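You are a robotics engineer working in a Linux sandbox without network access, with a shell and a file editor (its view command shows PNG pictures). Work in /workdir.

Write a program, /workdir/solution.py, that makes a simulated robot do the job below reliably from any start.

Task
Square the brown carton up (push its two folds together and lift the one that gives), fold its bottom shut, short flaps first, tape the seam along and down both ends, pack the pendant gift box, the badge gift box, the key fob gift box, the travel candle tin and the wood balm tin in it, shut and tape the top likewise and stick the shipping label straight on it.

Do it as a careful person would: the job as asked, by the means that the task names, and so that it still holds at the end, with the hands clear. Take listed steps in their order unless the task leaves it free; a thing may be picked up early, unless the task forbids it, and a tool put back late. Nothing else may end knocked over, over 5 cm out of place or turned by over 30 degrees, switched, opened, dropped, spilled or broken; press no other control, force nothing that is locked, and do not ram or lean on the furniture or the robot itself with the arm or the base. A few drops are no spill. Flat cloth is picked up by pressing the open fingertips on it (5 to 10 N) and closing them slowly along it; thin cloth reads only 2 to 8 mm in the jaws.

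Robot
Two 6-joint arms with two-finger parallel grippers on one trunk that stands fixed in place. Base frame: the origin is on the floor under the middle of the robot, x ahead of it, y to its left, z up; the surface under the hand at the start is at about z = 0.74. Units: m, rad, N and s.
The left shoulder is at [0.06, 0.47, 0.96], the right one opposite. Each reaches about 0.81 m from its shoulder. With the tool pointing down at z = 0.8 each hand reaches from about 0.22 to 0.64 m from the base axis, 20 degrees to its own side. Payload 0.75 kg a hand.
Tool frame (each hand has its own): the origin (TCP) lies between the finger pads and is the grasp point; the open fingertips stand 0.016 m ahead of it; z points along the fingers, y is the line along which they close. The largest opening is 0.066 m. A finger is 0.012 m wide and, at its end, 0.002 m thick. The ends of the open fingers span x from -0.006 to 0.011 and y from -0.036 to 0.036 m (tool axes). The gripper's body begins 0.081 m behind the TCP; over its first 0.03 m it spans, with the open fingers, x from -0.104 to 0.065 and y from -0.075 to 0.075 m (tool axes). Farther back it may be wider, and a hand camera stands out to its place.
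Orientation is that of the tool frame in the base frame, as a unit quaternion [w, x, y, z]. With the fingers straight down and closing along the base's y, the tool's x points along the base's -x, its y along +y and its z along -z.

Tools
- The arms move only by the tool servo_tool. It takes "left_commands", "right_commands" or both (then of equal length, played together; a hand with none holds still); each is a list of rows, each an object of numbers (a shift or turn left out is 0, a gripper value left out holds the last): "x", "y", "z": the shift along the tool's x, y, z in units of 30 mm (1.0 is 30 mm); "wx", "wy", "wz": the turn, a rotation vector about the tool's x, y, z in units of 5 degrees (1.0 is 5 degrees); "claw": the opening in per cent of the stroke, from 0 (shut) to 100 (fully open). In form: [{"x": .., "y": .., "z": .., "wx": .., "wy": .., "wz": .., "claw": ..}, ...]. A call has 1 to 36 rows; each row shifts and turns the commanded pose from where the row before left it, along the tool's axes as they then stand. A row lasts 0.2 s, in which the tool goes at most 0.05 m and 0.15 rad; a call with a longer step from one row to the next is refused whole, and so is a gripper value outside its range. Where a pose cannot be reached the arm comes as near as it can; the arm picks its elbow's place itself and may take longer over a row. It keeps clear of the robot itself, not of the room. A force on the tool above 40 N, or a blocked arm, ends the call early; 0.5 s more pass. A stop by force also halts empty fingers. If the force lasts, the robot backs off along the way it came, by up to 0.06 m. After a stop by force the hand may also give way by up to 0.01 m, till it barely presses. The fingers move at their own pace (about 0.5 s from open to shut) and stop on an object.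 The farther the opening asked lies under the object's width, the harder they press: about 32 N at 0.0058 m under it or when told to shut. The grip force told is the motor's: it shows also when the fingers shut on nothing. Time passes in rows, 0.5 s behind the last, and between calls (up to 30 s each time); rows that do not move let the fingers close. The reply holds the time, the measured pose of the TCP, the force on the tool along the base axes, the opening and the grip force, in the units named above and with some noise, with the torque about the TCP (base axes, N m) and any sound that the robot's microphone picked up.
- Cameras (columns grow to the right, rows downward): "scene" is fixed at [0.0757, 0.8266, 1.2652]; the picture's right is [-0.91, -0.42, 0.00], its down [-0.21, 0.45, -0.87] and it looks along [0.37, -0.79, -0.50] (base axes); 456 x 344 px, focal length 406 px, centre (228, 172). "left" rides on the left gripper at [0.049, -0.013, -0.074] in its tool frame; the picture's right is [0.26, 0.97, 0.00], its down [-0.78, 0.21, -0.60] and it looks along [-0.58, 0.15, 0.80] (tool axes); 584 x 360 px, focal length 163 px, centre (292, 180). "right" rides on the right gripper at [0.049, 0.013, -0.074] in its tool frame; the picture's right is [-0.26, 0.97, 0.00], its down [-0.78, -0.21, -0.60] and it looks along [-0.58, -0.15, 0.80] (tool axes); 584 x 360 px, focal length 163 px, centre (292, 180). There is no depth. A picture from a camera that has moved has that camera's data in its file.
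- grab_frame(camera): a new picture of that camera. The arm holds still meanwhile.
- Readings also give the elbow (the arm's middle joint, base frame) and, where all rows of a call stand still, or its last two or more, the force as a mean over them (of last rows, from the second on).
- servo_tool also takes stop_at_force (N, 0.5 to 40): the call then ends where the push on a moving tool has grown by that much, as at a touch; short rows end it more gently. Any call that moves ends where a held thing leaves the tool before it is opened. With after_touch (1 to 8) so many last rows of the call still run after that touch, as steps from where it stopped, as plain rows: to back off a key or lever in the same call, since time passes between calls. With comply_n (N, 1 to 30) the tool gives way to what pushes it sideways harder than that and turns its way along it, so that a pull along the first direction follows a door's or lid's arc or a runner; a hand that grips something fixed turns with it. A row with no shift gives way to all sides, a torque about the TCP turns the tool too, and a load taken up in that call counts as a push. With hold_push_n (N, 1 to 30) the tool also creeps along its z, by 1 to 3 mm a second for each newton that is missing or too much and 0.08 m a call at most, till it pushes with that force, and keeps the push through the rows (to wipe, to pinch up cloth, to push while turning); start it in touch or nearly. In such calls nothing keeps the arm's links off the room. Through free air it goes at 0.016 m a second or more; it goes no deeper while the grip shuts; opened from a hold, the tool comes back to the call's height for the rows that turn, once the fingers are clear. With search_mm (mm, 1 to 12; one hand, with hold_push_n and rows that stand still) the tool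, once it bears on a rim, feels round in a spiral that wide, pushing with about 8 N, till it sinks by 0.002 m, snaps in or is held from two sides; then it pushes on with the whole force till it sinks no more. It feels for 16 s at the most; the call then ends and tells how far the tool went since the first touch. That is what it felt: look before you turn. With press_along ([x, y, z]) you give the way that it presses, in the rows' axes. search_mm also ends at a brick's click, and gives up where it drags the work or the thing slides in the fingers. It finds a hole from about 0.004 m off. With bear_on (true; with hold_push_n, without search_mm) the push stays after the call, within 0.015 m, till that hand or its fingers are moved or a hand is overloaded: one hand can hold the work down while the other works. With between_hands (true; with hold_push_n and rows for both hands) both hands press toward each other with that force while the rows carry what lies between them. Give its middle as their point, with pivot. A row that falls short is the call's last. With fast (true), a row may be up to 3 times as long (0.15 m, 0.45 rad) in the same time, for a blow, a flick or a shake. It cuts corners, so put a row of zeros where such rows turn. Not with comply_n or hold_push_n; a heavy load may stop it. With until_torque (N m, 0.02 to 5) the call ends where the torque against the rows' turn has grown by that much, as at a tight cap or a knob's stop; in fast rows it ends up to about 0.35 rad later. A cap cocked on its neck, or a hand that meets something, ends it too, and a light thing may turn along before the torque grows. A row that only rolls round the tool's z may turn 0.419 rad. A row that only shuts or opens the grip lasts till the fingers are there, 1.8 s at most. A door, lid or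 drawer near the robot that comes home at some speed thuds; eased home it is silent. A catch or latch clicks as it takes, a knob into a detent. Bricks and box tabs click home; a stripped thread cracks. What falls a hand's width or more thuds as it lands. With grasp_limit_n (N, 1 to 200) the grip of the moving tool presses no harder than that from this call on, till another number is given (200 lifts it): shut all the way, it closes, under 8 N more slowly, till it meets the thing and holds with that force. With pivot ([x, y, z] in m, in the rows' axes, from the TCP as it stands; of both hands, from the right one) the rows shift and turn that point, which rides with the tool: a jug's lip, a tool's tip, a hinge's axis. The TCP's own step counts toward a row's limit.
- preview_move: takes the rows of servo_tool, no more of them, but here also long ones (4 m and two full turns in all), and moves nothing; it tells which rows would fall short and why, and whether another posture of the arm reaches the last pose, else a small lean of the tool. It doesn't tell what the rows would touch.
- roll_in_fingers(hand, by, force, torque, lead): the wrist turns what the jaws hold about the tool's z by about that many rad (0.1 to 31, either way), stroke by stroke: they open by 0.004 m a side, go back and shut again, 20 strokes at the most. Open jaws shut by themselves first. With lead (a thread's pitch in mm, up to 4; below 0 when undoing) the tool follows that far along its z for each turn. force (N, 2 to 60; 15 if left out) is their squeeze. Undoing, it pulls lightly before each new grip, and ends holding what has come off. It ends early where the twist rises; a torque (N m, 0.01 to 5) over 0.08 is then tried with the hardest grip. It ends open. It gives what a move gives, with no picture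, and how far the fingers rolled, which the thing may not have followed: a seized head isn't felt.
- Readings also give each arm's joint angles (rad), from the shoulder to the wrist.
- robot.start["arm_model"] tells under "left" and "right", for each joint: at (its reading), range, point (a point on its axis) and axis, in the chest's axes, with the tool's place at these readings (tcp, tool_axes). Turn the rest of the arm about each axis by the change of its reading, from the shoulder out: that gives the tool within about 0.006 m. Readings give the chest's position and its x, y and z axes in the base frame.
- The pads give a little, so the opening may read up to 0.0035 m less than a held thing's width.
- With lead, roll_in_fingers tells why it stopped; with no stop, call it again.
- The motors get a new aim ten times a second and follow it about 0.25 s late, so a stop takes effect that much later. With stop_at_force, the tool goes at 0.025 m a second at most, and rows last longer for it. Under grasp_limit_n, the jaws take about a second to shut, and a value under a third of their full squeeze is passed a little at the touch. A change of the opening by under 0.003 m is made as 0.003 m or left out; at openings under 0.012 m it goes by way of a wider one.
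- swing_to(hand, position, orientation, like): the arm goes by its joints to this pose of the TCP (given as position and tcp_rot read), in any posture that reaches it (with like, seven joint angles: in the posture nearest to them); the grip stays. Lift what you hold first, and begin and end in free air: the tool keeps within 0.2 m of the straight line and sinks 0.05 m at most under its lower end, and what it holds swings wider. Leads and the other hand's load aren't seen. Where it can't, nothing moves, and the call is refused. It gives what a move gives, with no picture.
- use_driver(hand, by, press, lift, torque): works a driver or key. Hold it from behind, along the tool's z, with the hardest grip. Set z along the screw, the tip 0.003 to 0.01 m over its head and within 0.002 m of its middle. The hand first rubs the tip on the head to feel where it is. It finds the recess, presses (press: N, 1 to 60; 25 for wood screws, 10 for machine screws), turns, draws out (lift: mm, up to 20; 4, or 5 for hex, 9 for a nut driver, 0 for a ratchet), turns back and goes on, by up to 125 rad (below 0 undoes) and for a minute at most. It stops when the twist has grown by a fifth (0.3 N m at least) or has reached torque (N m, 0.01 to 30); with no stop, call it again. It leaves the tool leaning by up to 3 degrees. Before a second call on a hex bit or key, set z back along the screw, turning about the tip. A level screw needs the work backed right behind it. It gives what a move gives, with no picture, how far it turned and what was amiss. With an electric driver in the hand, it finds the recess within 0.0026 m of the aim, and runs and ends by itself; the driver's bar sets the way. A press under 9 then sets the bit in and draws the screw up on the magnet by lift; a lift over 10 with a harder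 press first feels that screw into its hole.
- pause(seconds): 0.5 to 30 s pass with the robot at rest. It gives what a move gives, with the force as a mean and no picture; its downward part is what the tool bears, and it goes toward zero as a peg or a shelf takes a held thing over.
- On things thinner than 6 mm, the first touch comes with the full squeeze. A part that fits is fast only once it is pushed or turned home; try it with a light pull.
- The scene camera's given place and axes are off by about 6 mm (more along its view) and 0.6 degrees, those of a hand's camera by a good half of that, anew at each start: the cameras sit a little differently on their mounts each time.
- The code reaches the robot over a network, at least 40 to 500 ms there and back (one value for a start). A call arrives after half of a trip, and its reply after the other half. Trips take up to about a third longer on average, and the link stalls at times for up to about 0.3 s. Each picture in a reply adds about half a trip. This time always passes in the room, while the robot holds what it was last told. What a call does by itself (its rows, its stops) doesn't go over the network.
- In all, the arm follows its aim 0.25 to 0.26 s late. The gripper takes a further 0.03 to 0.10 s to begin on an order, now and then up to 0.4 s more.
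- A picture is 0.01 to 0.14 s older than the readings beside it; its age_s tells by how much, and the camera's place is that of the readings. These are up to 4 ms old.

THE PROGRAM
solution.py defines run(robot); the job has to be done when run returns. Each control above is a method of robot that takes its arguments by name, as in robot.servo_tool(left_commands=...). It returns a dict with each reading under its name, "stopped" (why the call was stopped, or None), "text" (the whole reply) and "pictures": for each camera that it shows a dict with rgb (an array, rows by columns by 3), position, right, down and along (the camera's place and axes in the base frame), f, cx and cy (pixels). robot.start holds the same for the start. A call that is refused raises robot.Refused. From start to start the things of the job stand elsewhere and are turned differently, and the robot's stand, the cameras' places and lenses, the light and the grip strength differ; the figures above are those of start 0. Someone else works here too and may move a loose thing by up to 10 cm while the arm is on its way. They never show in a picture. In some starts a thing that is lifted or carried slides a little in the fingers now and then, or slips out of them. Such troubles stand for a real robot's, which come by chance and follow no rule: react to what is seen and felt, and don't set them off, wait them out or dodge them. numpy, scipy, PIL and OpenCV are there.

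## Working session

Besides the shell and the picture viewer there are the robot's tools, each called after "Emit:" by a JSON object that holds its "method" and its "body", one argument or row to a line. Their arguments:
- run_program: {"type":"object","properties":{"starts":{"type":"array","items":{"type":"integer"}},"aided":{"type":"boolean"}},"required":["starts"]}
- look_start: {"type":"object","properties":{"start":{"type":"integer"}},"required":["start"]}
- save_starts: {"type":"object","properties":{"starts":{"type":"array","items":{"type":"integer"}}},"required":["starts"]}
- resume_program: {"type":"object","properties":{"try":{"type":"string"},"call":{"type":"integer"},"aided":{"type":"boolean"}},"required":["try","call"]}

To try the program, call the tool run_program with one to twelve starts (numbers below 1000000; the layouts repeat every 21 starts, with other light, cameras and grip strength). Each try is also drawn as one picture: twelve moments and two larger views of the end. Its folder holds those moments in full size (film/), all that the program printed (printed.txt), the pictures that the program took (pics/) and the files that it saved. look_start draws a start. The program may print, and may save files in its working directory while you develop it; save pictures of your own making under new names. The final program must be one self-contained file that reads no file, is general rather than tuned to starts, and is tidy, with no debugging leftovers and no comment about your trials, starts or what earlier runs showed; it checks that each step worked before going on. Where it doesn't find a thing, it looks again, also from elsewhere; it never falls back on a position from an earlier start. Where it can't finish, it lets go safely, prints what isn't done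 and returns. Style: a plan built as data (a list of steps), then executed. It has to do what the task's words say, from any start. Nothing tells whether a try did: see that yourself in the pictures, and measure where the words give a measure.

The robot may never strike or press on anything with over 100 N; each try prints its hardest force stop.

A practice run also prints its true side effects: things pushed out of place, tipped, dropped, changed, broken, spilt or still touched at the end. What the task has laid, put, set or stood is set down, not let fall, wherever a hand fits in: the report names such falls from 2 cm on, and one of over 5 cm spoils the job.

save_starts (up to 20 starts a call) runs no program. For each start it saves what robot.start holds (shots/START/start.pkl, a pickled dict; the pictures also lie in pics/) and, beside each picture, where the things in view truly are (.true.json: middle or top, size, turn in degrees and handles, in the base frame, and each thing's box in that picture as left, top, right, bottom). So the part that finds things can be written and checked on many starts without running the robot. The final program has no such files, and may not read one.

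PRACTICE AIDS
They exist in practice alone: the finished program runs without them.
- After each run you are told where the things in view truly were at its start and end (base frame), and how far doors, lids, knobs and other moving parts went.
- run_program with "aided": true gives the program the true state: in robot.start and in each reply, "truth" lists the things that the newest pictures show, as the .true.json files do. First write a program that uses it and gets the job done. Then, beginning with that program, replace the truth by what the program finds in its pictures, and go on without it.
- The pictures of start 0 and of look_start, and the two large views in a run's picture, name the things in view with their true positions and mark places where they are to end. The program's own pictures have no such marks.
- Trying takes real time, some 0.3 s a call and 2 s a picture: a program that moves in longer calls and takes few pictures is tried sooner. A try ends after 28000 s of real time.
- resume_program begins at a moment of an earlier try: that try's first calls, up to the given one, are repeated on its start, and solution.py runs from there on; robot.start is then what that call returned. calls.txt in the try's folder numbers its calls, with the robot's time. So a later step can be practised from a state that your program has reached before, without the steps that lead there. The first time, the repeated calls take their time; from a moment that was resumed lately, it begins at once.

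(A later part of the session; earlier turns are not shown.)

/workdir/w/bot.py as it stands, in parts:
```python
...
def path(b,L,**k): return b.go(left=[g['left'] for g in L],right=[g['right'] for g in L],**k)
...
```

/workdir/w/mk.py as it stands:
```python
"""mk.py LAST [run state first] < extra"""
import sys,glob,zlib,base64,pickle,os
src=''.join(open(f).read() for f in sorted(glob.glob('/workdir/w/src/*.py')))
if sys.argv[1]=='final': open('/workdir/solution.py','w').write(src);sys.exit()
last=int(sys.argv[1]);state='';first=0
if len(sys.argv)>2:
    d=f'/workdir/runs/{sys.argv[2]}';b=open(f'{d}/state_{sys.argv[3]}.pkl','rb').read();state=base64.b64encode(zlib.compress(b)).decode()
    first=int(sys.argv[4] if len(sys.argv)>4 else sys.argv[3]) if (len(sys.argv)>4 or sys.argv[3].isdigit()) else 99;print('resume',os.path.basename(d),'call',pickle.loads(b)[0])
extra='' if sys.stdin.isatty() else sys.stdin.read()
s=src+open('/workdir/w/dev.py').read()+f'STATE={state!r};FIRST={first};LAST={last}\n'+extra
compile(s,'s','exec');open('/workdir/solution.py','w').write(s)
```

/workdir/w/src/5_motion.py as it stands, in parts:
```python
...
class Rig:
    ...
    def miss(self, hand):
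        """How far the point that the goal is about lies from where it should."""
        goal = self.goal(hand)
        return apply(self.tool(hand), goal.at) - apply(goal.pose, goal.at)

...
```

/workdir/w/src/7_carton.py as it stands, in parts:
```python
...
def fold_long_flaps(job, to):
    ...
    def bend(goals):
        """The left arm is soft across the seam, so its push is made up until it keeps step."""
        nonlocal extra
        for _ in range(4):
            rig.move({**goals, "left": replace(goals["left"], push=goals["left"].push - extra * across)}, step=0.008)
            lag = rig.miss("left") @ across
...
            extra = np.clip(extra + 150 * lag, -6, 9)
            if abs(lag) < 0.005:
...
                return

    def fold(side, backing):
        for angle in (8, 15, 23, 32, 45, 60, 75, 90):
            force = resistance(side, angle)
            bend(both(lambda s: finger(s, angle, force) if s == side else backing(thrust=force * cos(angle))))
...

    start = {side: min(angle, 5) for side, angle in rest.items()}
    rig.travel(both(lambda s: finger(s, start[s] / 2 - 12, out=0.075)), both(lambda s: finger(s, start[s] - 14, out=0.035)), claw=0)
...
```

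Emit:
{"method": "run_program", "body": {
  "starts": [12,22,44,45,50,42],
  "aided": true
}}

```text
start 12: the program ran to its end; ended at 241 s after 155 calls; force stops 0; side effects: none; picture: runs/105_start12/film.png
truly, at the start (base frame, m): brown carton middle [0.425, 0.105, 0.742], turned -90.0 degrees; pendant gift box middle [0.31, 0.295, 0.753], turned -86.0 degrees; brown carton inside top [0.38, 0.105, 0.818], turned -90.0 degrees; badge gift box middle [0.315, 0.39, 0.756], turned -96.0 degrees; key fob gift box middle [0.395, 0.3, 0.751], turned -93.0 degrees; travel candle tin middle [0.405, 0.4, 0.759], turned -90.0 degrees; wood balm tin middle [0.435, -0.39, 0.752], turned -90.0 degrees; shipping label middle [0.54, 0.34, 0.815], turned -90.0 degrees; brown carton back bottom flap middle [0.336, -0.045, 0.751], turned to 0.0 degrees (shut 90.0, open 0.0); brown carton back wall middle [0.425, -0.045, 0.751], turned to 178.0 degrees (shut 90.0, open 0.0); brown carton front bottom flap middle [0.336, 0.105, 0.742], turned to 0.0 degrees (shut 90.0, open 0.0); brown carton back top flap middle [0.514, -0.045, 0.751], turned to 0.0 degrees (shut 90.0, open 0.0); brown carton left bottom flap middle [0.34, 0.14, 0.748], turned to 0.0 degrees (shut 90.0, open 0.0); label feeder middle [0.566, 0.34, 0.777], turned -90.0 degrees; brown carton left wall middle [0.425, 0.14, 0.748], turned to 2.0 degrees (shut 90.0, open 0.0); brown carton front top flap middle [0.514, 0.105, 0.742], turned to 0.0 degrees (shut 90.0, open 0.0)
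truly, at the end (base frame, m): brown carton middle [0.355, -0.138, 0.866], turned -42.0 degrees; pendant gift box middle [0.31, 0.295, 0.753], turned -86.0 degrees; brown carton inside top [0.407, -0.081, 0.911], turned -42.0 degrees; badge gift box middle [0.315, 0.39, 0.756], turned -96.0 degrees; key fob gift box middle [0.395, 0.3, 0.751], turned -93.0 degrees; travel candle tin middle [0.405, 0.4, 0.759], turned -90.0 degrees; wood balm tin middle [0.435, -0.39, 0.752], turned -90.0 degrees; shipping label middle [0.54, 0.34, 0.815], turned -90.0 degrees; brown carton front bottom flap middle [0.376, -0.115, 0.94], turned to 53.3 degrees (shut 90.0, open 0.0); brown carton right bottom flap middle [0.465, -0.131, 0.909], turned to 95.6 degrees (shut 90.0, open 0.0); brown carton right wall middle [0.492, -0.158, 0.866], turned to 87.4 degrees (shut 90.0, open 0.0); brown carton left bottom flap middle [0.353, -0.034, 0.908], turned to 97.4 degrees (shut 90.0, open 0.0); brown carton back bottom flap middle [0.444, -0.049, 0.943], turned to 47.8 degrees (shut 90.0, open 0.0); brown carton left wall middle [0.326, -0.008, 0.866], turned to 87.4 degrees (shut 90.0, open 0.0); brown carton back wall middle [0.463, -0.028, 0.866], turned to 92.6 degrees (shut 90.0, open 0.0); brown carton front top flap middle [0.356, -0.137, 0.778], turned to 2.1 degrees (shut 90.0, open 0.0)
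truly, parts that move: brown carton back bottom flap turns from 90 (shut) to 0 (open) degrees: 0 at the start, 0 to 89.7 on the way, 47.8 at the end; brown carton back wall turns from 90 (shut) to 0 (open) degrees: 178 at the start, 45 to 178 on the way, 92.6 at the end; brown carton front bottom flap turns from 90 (shut) to 0 (open) degrees: 0 at the start, 0 to 90.5 on the way, 53.3 at the end; brown carton back top flap turns from 90 (shut) to 0 (open) degrees: 0 at the start, -1.4 to 3.1 on the way, 1.1 at the end; brown carton left bottom flap turns from 90 (shut) to 0 (open) degrees: 0 at the start, 0 to 172 on the way, 97.4 at the end; brown carton left wall turns from 90 (shut) to 0 (open) degrees: 2 at the start, 2 to 135 on the way, 87.4 at the end; brown carton front top flap turns from 90 (shut) to 0 (open) degrees: 0 at the start, 0 to 6.8 on the way, 2.1 at the end; brown carton left top flap turns from 90 (shut) to 0 (open) degrees: 0 at the start, 0 to 0 on the way, 0 at the end
 [0] m1.02 m1.01 h8.7 span 0 m0.95 [1] >> 84  front [0.413, -0.015, 0.742] yaw -3.0 tilt 0 est [412.4 -18.2 742. ] -3.4 78 w 78.1
 z1,2 m0.99 [2] >> 99  c 382,4,866 y1 e -0,-4,-0 -0.2 w 88.7
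 m0.92 [3] >> 118  c 410,-82,866 y47 e -3,-2,-0 0.2 w 88.1 rb 96
 | 4(0.6 z3 r-3) -3(0.1 z2 r0) -5(-0.6 z2 r0) -5 -5 -5 -3(-3.3 z-0 r2) 1(-3.1 z-0 r2) 4(-2.5 z-0 r2) 4(-1.8 z-0 r2) 4(-1.2 z-0 r2) 6 3(0.1 z-0 r1)
 -1(-0.2 z2 r-1) -4(-0.8 z-2 r0) -3(-1.2 z-2 r0) 5 5 1(0.4 z-4 r1) 3(0.9 z-2 r1) 1(1.0 z1 r-1) -1(0.8 z3 r-1) -5(0.1 z6 r-1) -5 -3(-1.1 z1 r-2)
 m0.93 [4] >> 155  c 409,-83,866 y47 e -3,-2,-0 0.6 w 87.4 fb 53 ft 2 bb 48 rb 96

start 22: the program ran to its end; ended at 219 s after 148 calls; force stops 0; side effects: none; picture: runs/105_start22/film.png
truly, at the start (base frame, m): brown carton middle [0.396, 0.104, 0.742], turned -77.0 degrees; pendant gift box middle [0.313, 0.293, 0.753], turned -87.0 degrees; brown carton inside top [0.353, 0.094, 0.818], turned -77.0 degrees; badge gift box middle [0.294, 0.399, 0.756], turned -114.0 degrees; key fob gift box middle [0.428, 0.289, 0.751], turned -84.0 degrees; travel candle tin middle [0.387, 0.386, 0.759], turned -90.0 degrees; wood balm tin middle [0.414, -0.441, 0.752], turned -93.0 degrees; shipping label middle [0.516, 0.389, 0.815], turned -98.0 degrees; brown carton back bottom flap middle [0.345, -0.062, 0.751], turned to 0.0 degrees (shut 90.0, open 0.0); brown carton front bottom flap middle [0.31, 0.084, 0.742], turned to 0.0 degrees (shut 90.0, open 0.0); brown carton left bottom flap middle [0.306, 0.119, 0.748], turned to 0.0 degrees (shut 90.0, open 0.0); brown carton back wall middle [0.431, -0.041, 0.751], turned to 178.0 degrees (shut 90.0, open 0.0); brown carton left wall middle [0.388, 0.139, 0.748], turned to 2.0 degrees (shut 90.0, open 0.0); label feeder middle [0.542, 0.386, 0.777], turned -98.0 degrees; brown carton back top flap middle [0.518, -0.021, 0.751], turned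 to 0.0 degrees (shut 90.0, open 0.0); brown carton front top flap middle [0.483, 0.125, 0.742], turned to 0.0 degrees (shut 90.0, open 0.0)
truly, at the end (base frame, m): brown carton middle [0.349, -0.144, 0.866], turned -41.0 degrees; pendant gift box middle [0.313, 0.293, 0.753], turned -87.0 degrees; brown carton inside top [0.4, -0.086, 0.911], turned -41.0 degrees; badge gift box middle [0.294, 0.399, 0.756], turned -114.0 degrees; key fob gift box middle [0.428, 0.289, 0.751], turned -84.0 degrees; travel candle tin middle [0.387, 0.386, 0.759], turned -90.0 degrees; wood balm tin middle [0.414, -0.441, 0.752], turned -93.0 degrees; shipping label middle [0.516, 0.389, 0.815], turned -98.0 degrees; brown carton front bottom flap middle [0.369, -0.121, 0.94], turned to 53.2 degrees (shut 90.0, open 0.0); brown carton right bottom flap middle [0.459, -0.136, 0.909], turned to 95.9 degrees (shut 90.0, open 0.0); brown carton left bottom flap middle [0.346, -0.041, 0.909], turned to 96.3 degrees (shut 90.0, open 0.0); brown carton back bottom flap middle [0.436, -0.055, 0.942], turned to 48.9 degrees (shut 90.0, open 0.0); brown carton left wall middle [0.318, -0.015, 0.866], turned to 87.4 degrees (shut 90.0, open 0.0); brown carton back wall middle [0.455, -0.033, 0.866], turned to 92.6 degrees (shut 90.0, open 0.0); brown carton front top flap middle [0.35, -0.143, 0.778], turned to 2.1 degrees (shut 90.0, open 0.0); red tape gun middle [0.449, -0.283, 0.769], turned 5.0 degrees
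truly, parts that move: brown carton back bottom flap turns from 90 (shut) to 0 (open) degrees: 0 at the start, 0 to 90.5 on the way, 48.9 at the end; brown carton front bottom flap turns from 90 (shut) to 0 (open) degrees: 0 at the start, 0 to 90.5 on the way, 53.2 at the end; brown carton left bottom flap turns from 90 (shut) to 0 (open) degrees: 0 at the start, 0 to 172 on the way, 96.3 at the end; brown carton back wall turns from 90 (shut) to 0 (open) degrees: 178 at the start, 45 to 178 on the way, 92.6 at the end; brown carton left wall turns from 90 (shut) to 0 (open) degrees: 2 at the start, 2 to 135 on the way, 87.4 at the end; brown carton back top flap turns from 90 (shut) to 0 (open) degrees: 0 at the start, -0.9 to 2.6 on the way, 0.4 at the end; brown carton front top flap turns from 90 (shut) to 0 (open) degrees: 0 at the start, 0 to 4.6 on the way, 2.1 at the end; brown carton left top flap turns from 90 (shut) to 0 (open) degrees: 0 at the start, 0 to 0 on the way, 0 at the end
 [0] m1.01 m1.02 h8.1 span 4 m0.94 [1] >> 76  front [0.415, -0.017, 0.742] yaw 2.0 tilt 0 est [419.3 -13.7 742. ] 2.0 77 w 78.1
 z1,3 m1.00 [2] >> 91  c 378,-1,866 y-0 e 5,2,-0 -0.2 w 89.3
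 m0.93 [3] >> 110  c 406,-86,866 y47 e 4,-2,-0 0.7 w 88.7 lb 96 rb 96
 1(0.2 z-1 r0) | 6 5(1.9 z1 r0) -4(1.3 z-2 r-0) -7 -6 -6 -5 -3(-2.8 z-3 r-0) -0(-2.9 z-3 r0) 2(-2.5 z-2 r2) 4(-1.9 z-2 r2) 6 2(-0.7 z-3 r2) 4(-0.1 z-4 r1)
 -1(-0.1 z-3 r1) -3(-0.7 z-4 r1) -2(-1.0 z-3 r0) 5(-0.2 z-3 r0) 10 3(1.7 z-4 r0) 1(1.8 z-2 r0) -1(1.7 z0 r0) -4(1.2 z2 r0) -6 -6 -3(-1.2 z-2 r-1)
 m0.89 [4] >> 148  c 402,-88,866 y48 e 5,-2,-0 1.1 w 87.4 bb 49 lb 96 ft 2 fb 53 rb 96

start 44: the program ran to its end; ended at 242 s after 152 calls; force stops 0; side effects: none; picture: runs/105_start44/film.png
truly, at the start (base frame, m): brown carton middle [0.48, 0.103, 0.742], turned -115.0 degrees; pendant gift box middle [0.355, 0.309, 0.753], turned -100.0 degrees; brown carton inside top [0.44, 0.122, 0.818], turned -115.0 degrees; badge gift box middle [0.441, 0.414, 0.756], turned -115.0 degrees; key fob gift box middle [0.484, 0.3, 0.751], turned -106.0 degrees; travel candle tin middle [0.577, 0.385, 0.759], turned -77.0 degrees; wood balm tin middle [0.595, -0.412, 0.752], turned -123.0 degrees; shipping label middle [0.675, 0.254, 0.815], turned -87.0 degrees; brown carton back bottom flap middle [0.336, 0.005, 0.751], turned to 0.0 degrees (shut 90.0, open 0.0); brown carton back wall middle [0.416, -0.033, 0.751], turned to 178.0 degrees (shut 90.0, open 0.0); brown carton back top flap middle [0.496, -0.071, 0.751], turned to 0.0 degrees (shut 90.0, open 0.0); brown carton front bottom flap middle [0.4, 0.141, 0.742], turned to 0.0 degrees (shut 90.0, open 0.0); brown carton left bottom flap middle [0.419, 0.171, 0.748], turned to 0.0 degrees (shut 90.0, open 0.0); brown carton left wall middle [0.496, 0.135, 0.748], turned to 2.0 degrees (shut 90.0, open 0.0); brown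 carton front top flap middle [0.561, 0.065, 0.742], turned to 0.0 degrees (shut 90.0, open 0.0); brown carton left top flap middle [0.572, 0.098, 0.748], turned to 0.0 degrees (shut 90.0, open 0.0)
truly, at the end (base frame, m): brown carton middle [0.352, -0.149, 0.866], turned -43.0 degrees; pendant gift box middle [0.355, 0.309, 0.753], turned -100.0 degrees; brown carton inside top [0.404, -0.093, 0.911], turned -43.0 degrees; badge gift box middle [0.441, 0.414, 0.756], turned -115.0 degrees; key fob gift box middle [0.484, 0.3, 0.751], turned -106.0 degrees; travel candle tin middle [0.577, 0.385, 0.759], turned -77.0 degrees; wood balm tin middle [0.595, -0.412, 0.752], turned -123.0 degrees; shipping label middle [0.675, 0.254, 0.815], turned -87.0 degrees; brown carton front bottom flap middle [0.373, -0.127, 0.94], turned to 53.3 degrees (shut 90.0, open 0.0); brown carton right bottom flap middle [0.462, -0.144, 0.909], turned to 95.9 degrees (shut 90.0, open 0.0); brown carton right wall middle [0.489, -0.171, 0.866], turned to 87.4 degrees (shut 90.0, open 0.0); brown carton back bottom flap middle [0.442, -0.062, 0.943], turned to 47.2 degrees (shut 90.0, open 0.0); brown carton left bottom flap middle [0.351, -0.046, 0.908], turned to 97.5 degrees (shut 90.0, open 0.0); brown carton left wall middle [0.325, -0.019, 0.866], turned to 87.4 degrees (shut 90.0, open 0.0); brown carton back wall middle [0.461, -0.041, 0.866], turned to 92.6 degrees (shut 90.0, open 0.0); brown carton front top flap middle [0.353, -0.148, 0.778], turned to 1.8 degrees (shut 90.0, open 0.0)
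truly, parts that move: brown carton back bottom flap turns from 90 (shut) to 0 (open) degrees: 0 at the start, 0 to 88.4 on the way, 47.2 at the end; brown carton back wall turns from 90 (shut) to 0 (open) degrees: 178 at the start, 45 to 178 on the way, 92.6 at the end; brown carton back top flap turns from 90 (shut) to 0 (open) degrees: 0 at the start, -0.6 to 2.4 on the way, 2.1 at the end; brown carton front bottom flap turns from 90 (shut) to 0 (open) degrees: 0 at the start, 0 to 90.5 on the way, 53.3 at the end; brown carton left bottom flap turns from 90 (shut) to 0 (open) degrees: 0 at the start, 0 to 172 on the way, 97.5 at the end; brown carton left wall turns from 90 (shut) to 0 (open) degrees: 2 at the start, 2 to 135 on the way, 87.4 at the end; brown carton front top flap turns from 90 (shut) to 0 (open) degrees: 0 at the start, -0.2 to 6.2 on the way, 1.8 at the end; brown carton left top flap turns from 90 (shut) to 0 (open) degrees: 0 at the start, 0 to 0 on the way, 0 at the end
 [0] m1.00 m1.01 h8.8 span 3 m0.85 [1] >> 81  front [0.412, -0.014, 0.742] yaw -4.0 tilt 0 est [412.  -12.1 742. ] -4.0 78 w 78.0
 z2,1 m1.13 [2] >> 96  c 381,-3,866 y-0 e -1,2,-0 0.2 w 89.3
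 m0.94 [3] >> 115  c 410,-88,866 y46 e -1,2,-0 0.4 w 89.3 rb 96
 | 6 5 3(2.1 z-4 r-0) -4(1.6 z-3 r-0) -5 -6 -5 -6 -4(-2.4 z-5 r0) -1(-2.5 z-5 r1) 1(-2.4 z-5 r1) 4(-1.8 z-5 r1) 4(-1.1 z-5 r2) 8 -1(-0.1 z-6 r-1)
 1(0.2 z-2 r-1) -5(-0.5 z-6 r0) -1(-0.7 z-7 r2) 5 2(0.4 z-4 r1) 7 1(1.7 z-5 r1) 0(1.7 z-1 r-0) -2(1.4 z1 r-0) -5(0.7 z5 r-1) -7 -4(-1.0 z-1 r-1)
 m0.95 [4] >> 152  c 406,-95,866 y46 e 0,2,-0 1.0 w 87.4 fb 53 bb 47 ft 2 rb 96

start 45: the program ran to its end; ended at 261 s after 180 calls; force stops 0; side effects: none; picture: runs/105_start45/film.png
truly, at the start (base frame, m): brown carton middle [0.391, 0.121, 0.742], turned -74.0 degrees; pendant gift box middle [0.346, 0.309, 0.753], turned -72.0 degrees; brown carton inside top [0.349, 0.109, 0.818], turned -74.0 degrees; badge gift box middle [0.292, 0.403, 0.756], turned -103.0 degrees; key fob gift box middle [0.441, 0.336, 0.751], turned -98.0 degrees; travel candle tin middle [0.418, 0.423, 0.759], turned -100.0 degrees; wood balm tin middle [0.551, -0.4, 0.752], turned -93.0 degrees; shipping label middle [0.555, 0.34, 0.815], turned -60.0 degrees; brown carton back bottom flap middle [0.348, -0.047, 0.751], turned to 0.0 degrees (shut 90.0, open 0.0); label feeder middle [0.577, 0.353, 0.777], turned -60.0 degrees; brown carton back wall middle [0.433, -0.023, 0.751], turned to 178.0 degrees (shut 90.0, open 0.0); brown carton front bottom flap middle [0.306, 0.097, 0.742], turned to 0.0 degrees (shut 90.0, open 0.0); brown carton left bottom flap middle [0.3, 0.131, 0.748], turned to 0.0 degrees (shut 90.0, open 0.0); brown carton left wall middle [0.382, 0.155, 0.748], turned to 2.0 degrees (shut 90.0, open 0.0); brown carton left top flap middle [0.463, 0.179, 0.748], turned to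 0.0 degrees (shut 90.0, open 0.0); brown carton back top flap middle [0.518, 0.002, 0.751], turned to 0.0 degrees (shut 90.0, open 0.0)
truly, at the end (base frame, m): brown carton middle [0.348, -0.151, 0.866], turned -38.0 degrees; pendant gift box middle [0.346, 0.309, 0.753], turned -72.0 degrees; brown carton inside top [0.395, -0.09, 0.911], turned -38.0 degrees; badge gift box middle [0.292, 0.403, 0.756], turned -103.0 degrees; key fob gift box middle [0.441, 0.336, 0.751], turned -98.0 degrees; travel candle tin middle [0.418, 0.423, 0.759], turned -100.0 degrees; shipping label middle [0.555, 0.34, 0.815], turned -60.0 degrees; brown carton front bottom flap middle [0.367, -0.127, 0.94], turned to 53.3 degrees (shut 90.0, open 0.0); brown carton right bottom flap middle [0.457, -0.136, 0.91], turned to 95.6 degrees (shut 90.0, open 0.0); brown carton back bottom flap middle [0.429, -0.057, 0.942], turned to 50.3 degrees (shut 90.0, open 0.0); brown carton left bottom flap middle [0.338, -0.049, 0.91], turned to 95.5 degrees (shut 90.0, open 0.0); brown carton left wall middle [0.309, -0.024, 0.866], turned to 87.4 degrees (shut 90.0, open 0.0); brown carton back wall middle [0.447, -0.034, 0.866], turned to 92.6 degrees (shut 90.0, open 0.0); brown carton front top flap middle [0.348, -0.151, 0.778], turned to 0.9 degrees (shut 90.0, open 0.0); red tape gun middle [0.449, -0.283, 0.769], turned 5.0 degrees; brown carton left top flap middle [0.309, -0.024, 0.782], turned to 0.0 degrees (shut 90.0, open 0.0)
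truly, parts that move: brown carton back bottom flap turns from 90 (shut) to 0 (open) degrees: 0 at the start, 0 to 90.4 on the way, 50.3 at the end; brown carton back wall turns from 90 (shut) to 0 (open) degrees: 178 at the start, 45 to 178 on the way, 92.6 at the end; brown carton front bottom flap turns from 90 (shut) to 0 (open) degrees: 0 at the start, 0 to 90.5 on the way, 53.3 at the end; brown carton left bottom flap turns from 90 (shut) to 0 (open) degrees: 0 at the start, 0 to 172 on the way, 95.5 at the end; brown carton left wall turns from 90 (shut) to 0 (open) degrees: 2 at the start, 2 to 135 on the way, 87.4 at the end; brown carton left top flap turns from 90 (shut) to 0 (open) degrees: 0 at the start, 0 to 0 on the way, 0 at the end; brown carton back top flap turns from 90 (shut) to 0 (open) degrees: 0 at the start, -0.5 to 4.3 on the way, 1.1 at the end; brown carton front top flap turns from 90 (shut) to 0 (open) degrees: 0 at the start, 0 to 10.5 on the way, 0.9 at the end
 [0] m1.01 m0.99 h7.5 span 21 m0.99 h8.7 span 3 m0.94 [1] >> 107  front [0.419, -0.012, 0.742] yaw -1.0 tilt 0 est [419.7 -11.  742. ] -1.6 78 w 78.8
 z1,1 m0.98 [2] >> 122  c 382,1,866 y1 e 0,-0,-0 -0.4 w 88.8
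 m0.98 [3] >> 141  c 408,-82,866 y47 e -1,-0,-0 0.6 w 88.1 lb 96 rb 96
 | 9 6 5(3.0 z-2 r-0) -3(2.6 z-3 r1) -14 -14 -11 -8 -0(-4.3 z-2 r3) 3(-3.9 z-4 r2) 4(-3.3 z-5 r3) 6 5(-1.8 z-3 r3) 5(-1.1 z-4 r1) 5(-0.3 z-4 r-0)
 1(0.1 z-2 r-0) -3(-0.4 z-2 r1) -2(-0.7 z-3 r1) 2(-0.4 z-6 r2) 10 9 -0(2.5 z-8 r1) -0(2.5 z-4 r0) -2(2.2 z1 r-0) -4(1.6 z5 r-1) -6 -7 -7 -7
 m0.94 [4] >> 180  c 397,-92,866 y51 e 1,1,-0 1.8 w 87.4 lb 96 fb 53 bb 50 rb 96

start 50: the program ran to its end; ended at 236 s after 155 calls; force stops 0; side effects: none; picture: runs/105_start50/film.png
truly, at the start (base frame, m): brown carton middle [0.425, 0.105, 0.742], turned -90.0 degrees; pendant gift box middle [0.31, 0.295, 0.753], turned -86.0 degrees; brown carton inside top [0.38, 0.105, 0.818], turned -90.0 degrees; badge gift box middle [0.315, 0.39, 0.756], turned -96.0 degrees; key fob gift box middle [0.395, 0.3, 0.751], turned -93.0 degrees; travel candle tin middle [0.405, 0.4, 0.759], turned -90.0 degrees; wood balm tin middle [0.435, -0.39, 0.752], turned -90.0 degrees; shipping label middle [0.54, 0.34, 0.815], turned -90.0 degrees; brown carton back bottom flap middle [0.336, -0.045, 0.751], turned to 0.0 degrees (shut 90.0, open 0.0); brown carton front bottom flap middle [0.336, 0.105, 0.742], turned to 0.0 degrees (shut 90.0, open 0.0); brown carton back wall middle [0.425, -0.045, 0.751], turned to 178.0 degrees (shut 90.0, open 0.0); brown carton left bottom flap middle [0.34, 0.14, 0.748], turned to 0.0 degrees (shut 90.0, open 0.0); brown carton left wall middle [0.425, 0.14, 0.748], turned to 2.0 degrees (shut 90.0, open 0.0); brown carton back top flap middle [0.514, -0.045, 0.751], turned to 0.0 degrees (shut 90.0, open 0.0); brown carton front top flap middle [0.514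, 0.105, 0.742], turned to 0.0 degrees (shut 90.0, open 0.0); brown carton left top flap middle [0.51, 0.14, 0.748], turned to 0.0 degrees (shut 90.0, open 0.0)
truly, at the end (base frame, m): brown carton middle [0.351, -0.143, 0.866], turned -42.0 degrees; pendant gift box middle [0.31, 0.295, 0.753], turned -86.0 degrees; brown carton inside top [0.403, -0.086, 0.911], turned -42.0 degrees; badge gift box middle [0.315, 0.39, 0.756], turned -96.0 degrees; key fob gift box middle [0.395, 0.3, 0.751], turned -93.0 degrees; travel candle tin middle [0.405, 0.4, 0.759], turned -90.0 degrees; wood balm tin middle [0.435, -0.39, 0.752], turned -90.0 degrees; shipping label middle [0.54, 0.34, 0.815], turned -90.0 degrees; brown carton front bottom flap middle [0.372, -0.121, 0.94], turned to 53.3 degrees (shut 90.0, open 0.0); brown carton right bottom flap middle [0.461, -0.137, 0.908], turned to 97.3 degrees (shut 90.0, open 0.0); brown carton left bottom flap middle [0.35, -0.04, 0.909], turned to 96.5 degrees (shut 90.0, open 0.0); brown carton back bottom flap middle [0.44, -0.056, 0.941], turned to 50.4 degrees (shut 90.0, open 0.0); brown carton left wall middle [0.323, -0.013, 0.866], turned to 87.4 degrees (shut 90.0, open 0.0); brown carton back wall middle [0.46, -0.034, 0.866], turned to 92.6 degrees (shut 90.0, open 0.0); brown carton front top flap middle [0.352, -0.142, 0.778], turned to 1.7 degrees (shut 90.0, open 0.0); red tape gun middle [0.449, -0.283, 0.769], turned 5.0 degrees
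truly, parts that move: brown carton back bottom flap turns from 90 (shut) to 0 (open) degrees: 0 at the start, 0 to 90.5 on the way, 50.4 at the end; brown carton front bottom flap turns from 90 (shut) to 0 (open) degrees: 0 at the start, -0.1 to 90.5 on the way, 53.3 at the end; brown carton back wall turns from 90 (shut) to 0 (open) degrees: 178 at the start, 45 to 178 on the way, 92.6 at the end; brown carton left bottom flap turns from 90 (shut) to 0 (open) degrees: 0 at the start, 0 to 172 on the way, 96.5 at the end; brown carton left wall turns from 90 (shut) to 0 (open) degrees: 2 at the start, 2 to 135 on the way, 87.4 at the end; brown carton back top flap turns from 90 (shut) to 0 (open) degrees: 0 at the start, -1.1 to 2.6 on the way, 2 at the end; brown carton front top flap turns from 90 (shut) to 0 (open) degrees: 0 at the start, 0 to 5.9 on the way, 1.7 at the end; brown carton left top flap turns from 90 (shut) to 0 (open) degrees: 0 at the start, 0 to 0 on the way, 0 at the end
 [0] m1.00 m1.00 m1.01 h7.4 span 2 m0.96 [1] >> 86  front [0.417, -0.016, 0.742] yaw -4.0 tilt 0 est [417.3 -13.9 742. ] -3.2 77 w 77.7
 z1,3 m1.02 [2] >> 101  c 379,1,866 y-2 e 1,-1,-0 0.9 w 88.4
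 m0.86 [3] >> 120  c 407,-88,866 y47 e 2,1,-0 1.2 w 87.6 lb 96
 | 5(0.7 z1 r1) -1(0.6 z-2 r1) -2(0.3 z-2 r1) -2(-0.1 z-2 r-0) -3(-0.5 z-3 r1) -1(-0.6 z-4 r1) 2(-0.3 z-5 r2) 2(-0.0 z-5 r2) 0(-0.0 z-5 r0)
 -3(-0.4 z-1 r1) -2(-0.8 z-1 r3) -0(-0.8 z-3 r2) 7 -0(0.3 z-5 r3) 5 3(1.6 z-4 r2) 1(1.7 z-0 r0) -1(1.6 z2 r-0) -5(0.9 z3 r0) -6 -6 -5 -5(-2.4 z-2 r-1)
 m0.89 [4] >> 155  c 405,-88,866 y46 e 2,1,-0 2.0 w 87.4 lb 96 fb 53 ft 2 bb 50

start 42: the program ran to its end; ended at 224 s after 148 calls; force stops 0; side effects: none; picture: runs/105_start42/film.png
truly, at the start (base frame, m): brown carton middle [0.369, 0.123, 0.742], turned -97.0 degrees; pendant gift box middle [0.305, 0.301, 0.753], turned -88.0 degrees; brown carton inside top [0.325, 0.128, 0.818], turned -97.0 degrees; badge gift box middle [0.337, 0.39, 0.756], turned -115.0 degrees; key fob gift box middle [0.374, 0.298, 0.751], turned -90.0 degrees; travel candle tin middle [0.453, 0.42, 0.759], turned -74.0 degrees; wood balm tin middle [0.322, -0.409, 0.752], turned -76.0 degrees; shipping label middle [0.559, 0.384, 0.815], turned -76.0 degrees; brown carton back bottom flap middle [0.262, -0.015, 0.751], turned to 0.0 degrees (shut 90.0, open 0.0); brown carton back wall middle [0.35, -0.026, 0.751], turned to 178.0 degrees (shut 90.0, open 0.0); brown carton front bottom flap middle [0.281, 0.133, 0.742], turned to 0.0 degrees (shut 90.0, open 0.0); brown carton back top flap middle [0.439, -0.037, 0.751], turned to 0.0 degrees (shut 90.0, open 0.0); brown carton left bottom flap middle [0.289, 0.168, 0.748], turned to 0.0 degrees (shut 90.0, open 0.0); brown carton left wall middle [0.373, 0.157, 0.748], turned to 2.0 degrees (shut 90.0, open 0.0); brown carton front top flap middle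 [0.457, 0.112, 0.742], turned to 0.0 degrees (shut 90.0, open 0.0); brown carton left top flap middle [0.457, 0.147, 0.748], turned to 0.0 degrees (shut 90.0, open 0.0)
truly, at the end (base frame, m): brown carton middle [0.356, -0.141, 0.866], turned -42.0 degrees; pendant gift box middle [0.305, 0.301, 0.753], turned -88.0 degrees; brown carton inside top [0.407, -0.084, 0.911], turned -42.0 degrees; badge gift box middle [0.337, 0.39, 0.756], turned -115.0 degrees; key fob gift box middle [0.374, 0.298, 0.751], turned -90.0 degrees; travel candle tin middle [0.453, 0.42, 0.759], turned -74.0 degrees; wood balm tin middle [0.322, -0.409, 0.752], turned -76.0 degrees; shipping label middle [0.559, 0.384, 0.815], turned -76.0 degrees; brown carton front bottom flap middle [0.377, -0.119, 0.94], turned to 53.3 degrees (shut 90.0, open 0.0); brown carton right bottom flap middle [0.466, -0.135, 0.909], turned to 96.3 degrees (shut 90.0, open 0.0); brown carton back bottom flap middle [0.444, -0.053, 0.942], turned to 49.9 degrees (shut 90.0, open 0.0); brown carton left bottom flap middle [0.354, -0.038, 0.908], turned to 97.3 degrees (shut 90.0, open 0.0); brown carton left wall middle [0.327, -0.012, 0.866], turned to 87.4 degrees (shut 90.0, open 0.0); brown carton back wall middle [0.464, -0.032, 0.866], turned to 92.6 degrees (shut 90.0, open 0.0); brown carton front top flap middle [0.357, -0.141, 0.778], turned to 1.0 degrees (shut 90.0, open 0.0); red tape gun middle [0.449, -0.283, 0.769], turned 5.0 degrees
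truly, parts that move: brown carton back bottom flap turns from 90 (shut) to 0 (open) degrees: 0 at the start, 0 to 90.5 on the way, 49.9 at the end; brown carton back wall turns from 90 (shut) to 0 (open) degrees: 178 at the start, 45 to 178 on the way, 92.6 at the end; brown carton front bottom flap turns from 90 (shut) to 0 (open) degrees: 0 at the start, 0 to 90.5 on the way, 53.3 at the end; brown carton back top flap turns from 90 (shut) to 0 (open) degrees: 0 at the start, -0.3 to 2.3 on the way, 1.8 at the end; brown carton left bottom flap turns from 90 (shut) to 0 (open) degrees: 0 at the start, 0 to 172 on the way, 97.3 at the end; brown carton left wall turns from 90 (shut) to 0 (open) degrees: 2 at the start, 2 to 135 on the way, 87.4 at the end; brown carton front top flap turns from 90 (shut) to 0 (open) degrees: 0 at the start, 0 to 3.3 on the way, 1 at the end; brown carton left top flap turns from 90 (shut) to 0 (open) degrees: 0 at the start, 0 to 0 on the way, 0 at the end
 [0] m0.95 m0.99 h8.5 span 2 m0.95 [1] >> 75  front [0.411, -0.013, 0.742] yaw -4.0 tilt 0 est [407.3 -13.1 742. ] -4.7 78 w 78.4
 z2,0 m0.94 [2] >> 90  c 385,3,866 y2 e -3,-2,-0 -0.3 w 87.6
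 m0.91 [3] >> 109  c 412,-87,866 y47 e -3,2,-0 -0.3 w 88.6 rb 96
 | 7 5 5(2.6 z-1 r-0) -2(2.3 z-2 r0) -5(1.6 z-3 r1) -6 -7 -5(-1.1 z-2 r2) -3(-1.5 z-2 r0) 1(-1.4 z-2 r0) 4(-0.8 z-2 r1) 3(-0.3 z-2 r0) 3(0.1 z-3 r0)
 1(0.1 z1 r-0) -2(-0.1 z-1 r1) -2(-0.4 z-1 r1) 5 -0(0.3 z-2 r1) 5 4(1.8 z-3 r1) 2(2.1 z-0 r1) -0(2.1 z3 r0) -4(1.4 z5 r-0) -6 -6 -5 -0(-1.2 z-3 r-0)
 m0.90 [4] >> 148  c 409,-86,866 y47 e -3,2,-0 1.5 w 87.4 fb 53 bb 50 rb 96
```

```bash
cd /workdir; python3 - <<'E'
import sys;sys.path.insert(0,'/workdir/w');from rep import *
rep('7_','''            print(' %.0f' % (lag * 1e3), end='')
''','''            print(' %.0f' % (lag * 1e3), end='') if abs(lag) > 0.008 else 0
''')
rep('7_','''                print('(%.1f z%.0f r%.0f)' % (extra, rig.miss("left")[2] * 1e3, rig.miss("right") @ across * 1e3), end='')
''','''                print('(%.0f)' % extra, end='') if abs(extra) > 3 else 0
''')
rep('7_','''        print()

    start''','''        print(' /', end='')

    start''')
E
python3 w/mk.py 19 </dev/null
```

```text
(no output)
```

Emit:
{"method": "run_program", "body": {
  "starts": [12,22,44,45,50,42,24,51],
  "aided": true
}}

```text
start 12: the program ran to its end; ended at 1112 s after 705 calls; force stops 0; side effects: none; picture: runs/106_start12/film.png
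truly, at the start (base frame, m): brown carton middle [0.425, 0.105, 0.742], turned -90.0 degrees; pendant gift box middle [0.31, 0.295, 0.753], turned -86.0 degrees; brown carton inside top [0.38, 0.105, 0.818], turned -90.0 degrees; badge gift box middle [0.315, 0.39, 0.756], turned -96.0 degrees; key fob gift box middle [0.395, 0.3, 0.751], turned -93.0 degrees; travel candle tin middle [0.405, 0.4, 0.759], turned -90.0 degrees; wood balm tin middle [0.435, -0.39, 0.752], turned -90.0 degrees; shipping label middle [0.54, 0.34, 0.815], turned -90.0 degrees; brown carton back bottom flap middle [0.336, -0.045, 0.751], turned to 0.0 degrees (shut 90.0, open 0.0); brown carton back wall middle [0.425, -0.045, 0.751], turned to 178.0 degrees (shut 90.0, open 0.0); brown carton front bottom flap middle [0.336, 0.105, 0.742], turned to 0.0 degrees (shut 90.0, open 0.0); brown carton back top flap middle [0.514, -0.045, 0.751], turned to 0.0 degrees (shut 90.0, open 0.0); brown carton left bottom flap middle [0.34, 0.14, 0.748], turned to 0.0 degrees (shut 90.0, open 0.0); label feeder middle [0.566, 0.34, 0.777], turned -90.0 degrees; brown carton left wall middle [0.425, 0.14, 0.748], turned to 2.0 degrees (shut 90.0, open 0.0); brown carton front top flap middle [0.514, 0.105, 0.742], turned to 0.0 degrees (shut 90.0, open 0.0)
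truly, at the end (base frame, m): brown carton middle [0.46, -0.028, 0.792], turned -43.0 degrees; shipping label middle [0.431, -0.063, 0.845], turned -132.0 degrees; red tape gun middle [0.447, -0.284, 0.769], turned 5.0 degrees; label feeder middle [0.566, 0.34, 0.777], turned -90.0 degrees; brown carton back top flap middle [0.385, -0.117, 0.843], turned to 90.3 degrees (shut 90.0, open 0.0); brown carton back wall middle [0.359, -0.145, 0.792], turned to 92.5 degrees (shut 90.0, open 0.0); brown carton front top flap middle [0.434, -0.056, 0.843], turned to 90.5 degrees (shut 90.0, open 0.0); brown carton left top flap middle [0.357, -0.035, 0.835], turned to 96.3 degrees (shut 90.0, open 0.0)
truly, parts that move: brown carton back bottom flap turns from 90 (shut) to 0 (open) degrees: 0 at the start, 0 to 90.5 on the way, 90.2 at the end; brown carton back wall turns from 90 (shut) to 0 (open) degrees: 178 at the start, 45 to 178 on the way, 92.5 at the end; brown carton front bottom flap turns from 90 (shut) to 0 (open) degrees: 0 at the start, 0 to 90.5 on the way, 90.2 at the end; brown carton back top flap turns from 90 (shut) to 0 (open) degrees: 0 at the start, -80.5 to 90.5 on the way, 90.3 at the end; brown carton left bottom flap turns from 90 (shut) to 0 (open) degrees: 0 at the start, 0 to 172 on the way, 92.5 at the end; brown carton left wall turns from 90 (shut) to 0 (open) degrees: 2 at the start, 2 to 135 on the way, 87.5 at the end; brown carton front top flap turns from 90 (shut) to 0 (open) degrees: 0 at the start, -79 to 90.5 on the way, 90.5 at the end; brown carton left top flap turns from 90 (shut) to 0 (open) degrees: 0 at the start, 0 to 172 on the way, 96.3 at the end
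 [0] m1.02 m1.00 h8.1 span 1 m0.95 [1] >> 78  front [0.414, -0.012, 0.742] yaw -3.0 tilt 0 est [413.5 -15.8 742. ] -3.7 78 w 78.0
 z0,2 m0.97 [2] >> 92  c 380,4,866 y-1 e 0,-4,-0 -0.3 w 89.4
 m0.94 [3] >> 111  c 408,-80,866 y47 e -3,-2,-0 0.4 w 88.0 lb 96 rb 95
 | / 9 / m0.93 [4]R43/f4/g21.8 R26/f3/g21.8 R14/f1/g21.8 R5/f5/g21.8 R27/f3/g21.8 R43/f4/g22.1  m0.86 [5] m0.95 [6] z1,3 m0.89 [7] z-0,3 m0.89 [8] >> 311  c 363,52,792 y-0 e -0,-5,1 -0.6 w 87.5 lb 93
 m0.88 [9]   low 1.00 0 m0.76   shows 0.72 I penda t 0 37,-6,-35 [10]   low 1.00 0 m0.83   shows 0.91 I badge t 0 -38,-2,-32 [11]   low 1.00 0 m0.77   shows 0.79 I key f t 0 -28,-1,-5 [12]   low 1.00 0 m0.77   shows 0.94 I trave t 0 38,-2,-3 [13]   low 0.83 0 m0.79   shows 0.77 I wood  t 0 -22,6,18 [14] >> 464  c 362,50,792 y-1 e -0,-2,1 -1.7 w 87.5 lb 93 ft -39 bt -40
 m0.81 [15] >> 483  c 415,-83,792 y48 e -3,-2,1 -0.7 w 87.5 lt 96 ft -39 bt -40
 -12(-3)(-6)(-4) |(-3)(-3) / -28 -12(-6)(-6)(-5)(-4) / m0.84 [16]R45/f3/g21.8 R27/f3/g21.8 R11/f1/g21.8 R6/f5/g21.8 R23/f5/g22.1 R44/f3/g22.1  m0.90 [17]   feeder 0.65 m0.96   hanging [-0.2  7.7 -0.1 -1. ] 1.00
   hanging [-0.3  0.2  0.  -0.1] 1.02
 [18]   lying [-0.  -0.3  0.4] 1.00
 m0.90   lying [ 0.2 -1.5  1.1] 1.00
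   L 704  431,-63,845 yaw -132.0 tilt 0 size 76,114,0 z 844,845 feeder 566,340,777 -90.0 tip 349,154,1032 miss -1,-2,2 F -4,3,-1 g65.7
 [19] >> 705  c 409,-86,792 y48 e -3,-3,1 -0.8 w 87.5 lt 96

start 22: the program ran to its end; ended at 1077 s after 727 calls; force stops 0; side effects: none; picture: runs/106_start22/film.png
truly, at the start (base frame, m): brown carton middle [0.396, 0.104, 0.742], turned -77.0 degrees; pendant gift box middle [0.313, 0.293, 0.753], turned -87.0 degrees; brown carton inside top [0.353, 0.094, 0.818], turned -77.0 degrees; badge gift box middle [0.294, 0.399, 0.756], turned -114.0 degrees; key fob gift box middle [0.428, 0.289, 0.751], turned -84.0 degrees; travel candle tin middle [0.387, 0.386, 0.759], turned -90.0 degrees; wood balm tin middle [0.414, -0.441, 0.752], turned -93.0 degrees; shipping label middle [0.516, 0.389, 0.815], turned -98.0 degrees; brown carton back bottom flap middle [0.345, -0.062, 0.751], turned to 0.0 degrees (shut 90.0, open 0.0); brown carton front bottom flap middle [0.31, 0.084, 0.742], turned to 0.0 degrees (shut 90.0, open 0.0); brown carton left bottom flap middle [0.306, 0.119, 0.748], turned to 0.0 degrees (shut 90.0, open 0.0); brown carton back wall middle [0.431, -0.041, 0.751], turned to 178.0 degrees (shut 90.0, open 0.0); brown carton left wall middle [0.388, 0.139, 0.748], turned to 2.0 degrees (shut 90.0, open 0.0); label feeder middle [0.542, 0.386, 0.777], turned -98.0 degrees; brown carton back top flap middle [0.518, -0.021, 0.751], turned to 0.0 degrees (shut 90.0, open 0.0); brown carton front top flap middle [0.483, 0.125, 0.742], turned to 0.0 degrees (shut 90.0, open 0.0)
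truly, at the end (base frame, m): brown carton middle [0.451, -0.029, 0.792], turned -41.0 degrees; shipping label middle [0.422, -0.068, 0.845], turned -130.0 degrees; red tape gun middle [0.446, -0.281, 0.769], turned 6.0 degrees; label feeder middle [0.542, 0.386, 0.777], turned -98.0 degrees; brown carton back wall middle [0.356, -0.149, 0.792], turned to 92.5 degrees (shut 90.0, open 0.0); brown carton back top flap middle [0.381, -0.12, 0.843], turned to 90.3 degrees (shut 90.0, open 0.0); brown carton right wall middle [0.488, -0.162, 0.792], turned to 87.5 degrees (shut 90.0, open 0.0); brown carton front top flap middle [0.426, -0.058, 0.843], turned to 90.5 degrees (shut 90.0, open 0.0); brown carton left top flap middle [0.348, -0.04, 0.834], turned to 97.6 degrees (shut 90.0, open 0.0)
truly, parts that move: brown carton back bottom flap turns from 90 (shut) to 0 (open) degrees: 0 at the start, 0 to 90.5 on the way, 90.2 at the end; brown carton front bottom flap turns from 90 (shut) to 0 (open) degrees: 0 at the start, 0 to 90.5 on the way, 90.2 at the end; brown carton left bottom flap turns from 90 (shut) to 0 (open) degrees: 0 at the start, 0 to 172 on the way, 93.1 at the end; brown carton back wall turns from 90 (shut) to 0 (open) degrees: 178 at the start, 45 to 178 on the way, 92.5 at the end; brown carton left wall turns from 90 (shut) to 0 (open) degrees: 2 at the start, 2 to 135 on the way, 87.5 at the end; brown carton back top flap turns from 90 (shut) to 0 (open) degrees: 0 at the start, -80.5 to 90.5 on the way, 90.3 at the end; brown carton front top flap turns from 90 (shut) to 0 (open) degrees: 0 at the start, -77.8 to 90.5 on the way, 90.5 at the end; brown carton left top flap turns from 90 (shut) to 0 (open) degrees: 0 at the start, 0 to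 172 on the way, 97.6 at the end
 [0] m1.02 m1.02 h6.4 h7.6 span 1 m0.93 [1] >> 84  front [0.421, -0.018, 0.742] yaw 2.0 tilt 0 est [423.4 -13.2 742. ] 1.5 77 w 77.7
 z2,3 m0.90 [2] >> 99  c 378,-2,866 y-1 e 4,4,-0 0.1 w 88.7
 m0.85 [3] >> 118  c 405,-87,866 y46 e 4,-1,-0 1.3 w 88.8
 | / / m0.86 [4]R44/f4/g21.7 R25/f4/g21.7 R-1/f4/g21.7 R8/f4/g22.0 R25/f3/g22.0 R43/f5/g22.0  m0.87 [5] m0.90 m0.86 [6] z2,2 m0.87 [7] z1,2 m0.85 [8] >> 333  c 361,45,792 y-0 e 4,1,1 -1.1 w 87.5 lb 93
 m0.86 [9]   low 0.94 1 m0.73   shows 0.79 I penda t 0 39,-1,-35 [10]   low 1.00 1 m0.81   shows 0.89 I badge t 0 -33,-2,-32 [11]   low 0.87 1 m0.78   shows 0.77 I key f t 0 -24,-2,-5 [12]   low 1.00 1 m0.75   shows 0.94 I trave t 0 46,-3,-3 [13]   low 0.87 1 m0.84   shows 0.70 I wood  t 0 -16,-1,18 [14] >> 488  c 364,43,792 y-0 e 3,-0,1 -1.1 w 87.5 lb 93 ft -38 bt -39
 m0.84 [15] >> 507  c 407,-89,792 y47 e 4,-1,1 -0.1 w 87.5 ft -38 bt -39 rb 93 rt 96
 -20 -12(-6)(-5)(-5) |(-4)(-3)(-3)(-3)(-3) / -28 -13(-6)(-6)(-4)(-3) 9 8 / m0.81 [16]R44/f4/g22.0 R27/f3/g21.7 R9/f3/g21.7 R6/f4/g22.0 R26/f4/g22.0 R45/f4/g22.0  m0.90 [17]   feeder 0.95 m0.80   hanging [-0.9  1.8 -0.3 -1.4] 1.02
 [18]   lying [-2.1 -0.4  0. ] 1.00
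 m0.84   lying [-1.7 -2.4  0.4] 1.00
   L 726  422,-68,845 yaw -130.0 tilt 0 size 76,114,0 z 844,845 feeder 542,386,777 -98.0 tip 349,153,1030 miss -1,-3,0 F -4,2,-1 g66.1
 [19] >> 727  c 403,-89,792 y50 e 3,-2,1 -0.4 w 87.5 rt 96

start 44: the program ran to its end; ended at 1406 s after 909 calls; force stops 6, the hardest at 49 N; side effects: none; picture: runs/106_start44/film.png
truly, at the start (base frame, m): brown carton middle [0.48, 0.103, 0.742], turned -115.0 degrees; pendant gift box middle [0.355, 0.309, 0.753], turned -100.0 degrees; brown carton inside top [0.44, 0.122, 0.818], turned -115.0 degrees; badge gift box middle [0.441, 0.414, 0.756], turned -115.0 degrees; key fob gift box middle [0.484, 0.3, 0.751], turned -106.0 degrees; travel candle tin middle [0.577, 0.385, 0.759], turned -77.0 degrees; wood balm tin middle [0.595, -0.412, 0.752], turned -123.0 degrees; shipping label middle [0.675, 0.254, 0.815], turned -87.0 degrees; brown carton back bottom flap middle [0.336, 0.005, 0.751], turned to 0.0 degrees (shut 90.0, open 0.0); brown carton back wall middle [0.416, -0.033, 0.751], turned to 178.0 degrees (shut 90.0, open 0.0); brown carton back top flap middle [0.496, -0.071, 0.751], turned to 0.0 degrees (shut 90.0, open 0.0); brown carton front bottom flap middle [0.4, 0.141, 0.742], turned to 0.0 degrees (shut 90.0, open 0.0); brown carton left bottom flap middle [0.419, 0.171, 0.748], turned to 0.0 degrees (shut 90.0, open 0.0); brown carton left wall middle [0.496, 0.135, 0.748], turned to 2.0 degrees (shut 90.0, open 0.0); brown carton front top flap middle [0.561, 0.065, 0.742], turned to 0.0 degrees (shut 90.0, open 0.0); brown carton left top flap middle [0.572, 0.098, 0.748], turned to 0.0 degrees (shut 90.0, open 0.0)
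truly, at the end (base frame, m): brown carton middle [0.452, -0.031, 0.792], turned -42.0 degrees; shipping label middle [0.426, -0.066, 0.845], turned -131.0 degrees; red tape gun middle [0.5, -0.281, 0.769], turned 5.0 degrees; brown carton back top flap middle [0.379, -0.12, 0.843], turned to 90.4 degrees (shut 90.0, open 0.0); brown carton back wall middle [0.353, -0.148, 0.792], turned to 92.6 degrees (shut 90.0, open 0.0); brown carton right wall middle [0.485, -0.165, 0.792], turned to 87.4 degrees (shut 90.0, open 0.0); brown carton front top flap middle [0.426, -0.059, 0.843], turned to 90.5 degrees (shut 90.0, open 0.0); brown carton left top flap middle [0.349, -0.038, 0.834], turned to 98.0 degrees (shut 90.0, open 0.0)
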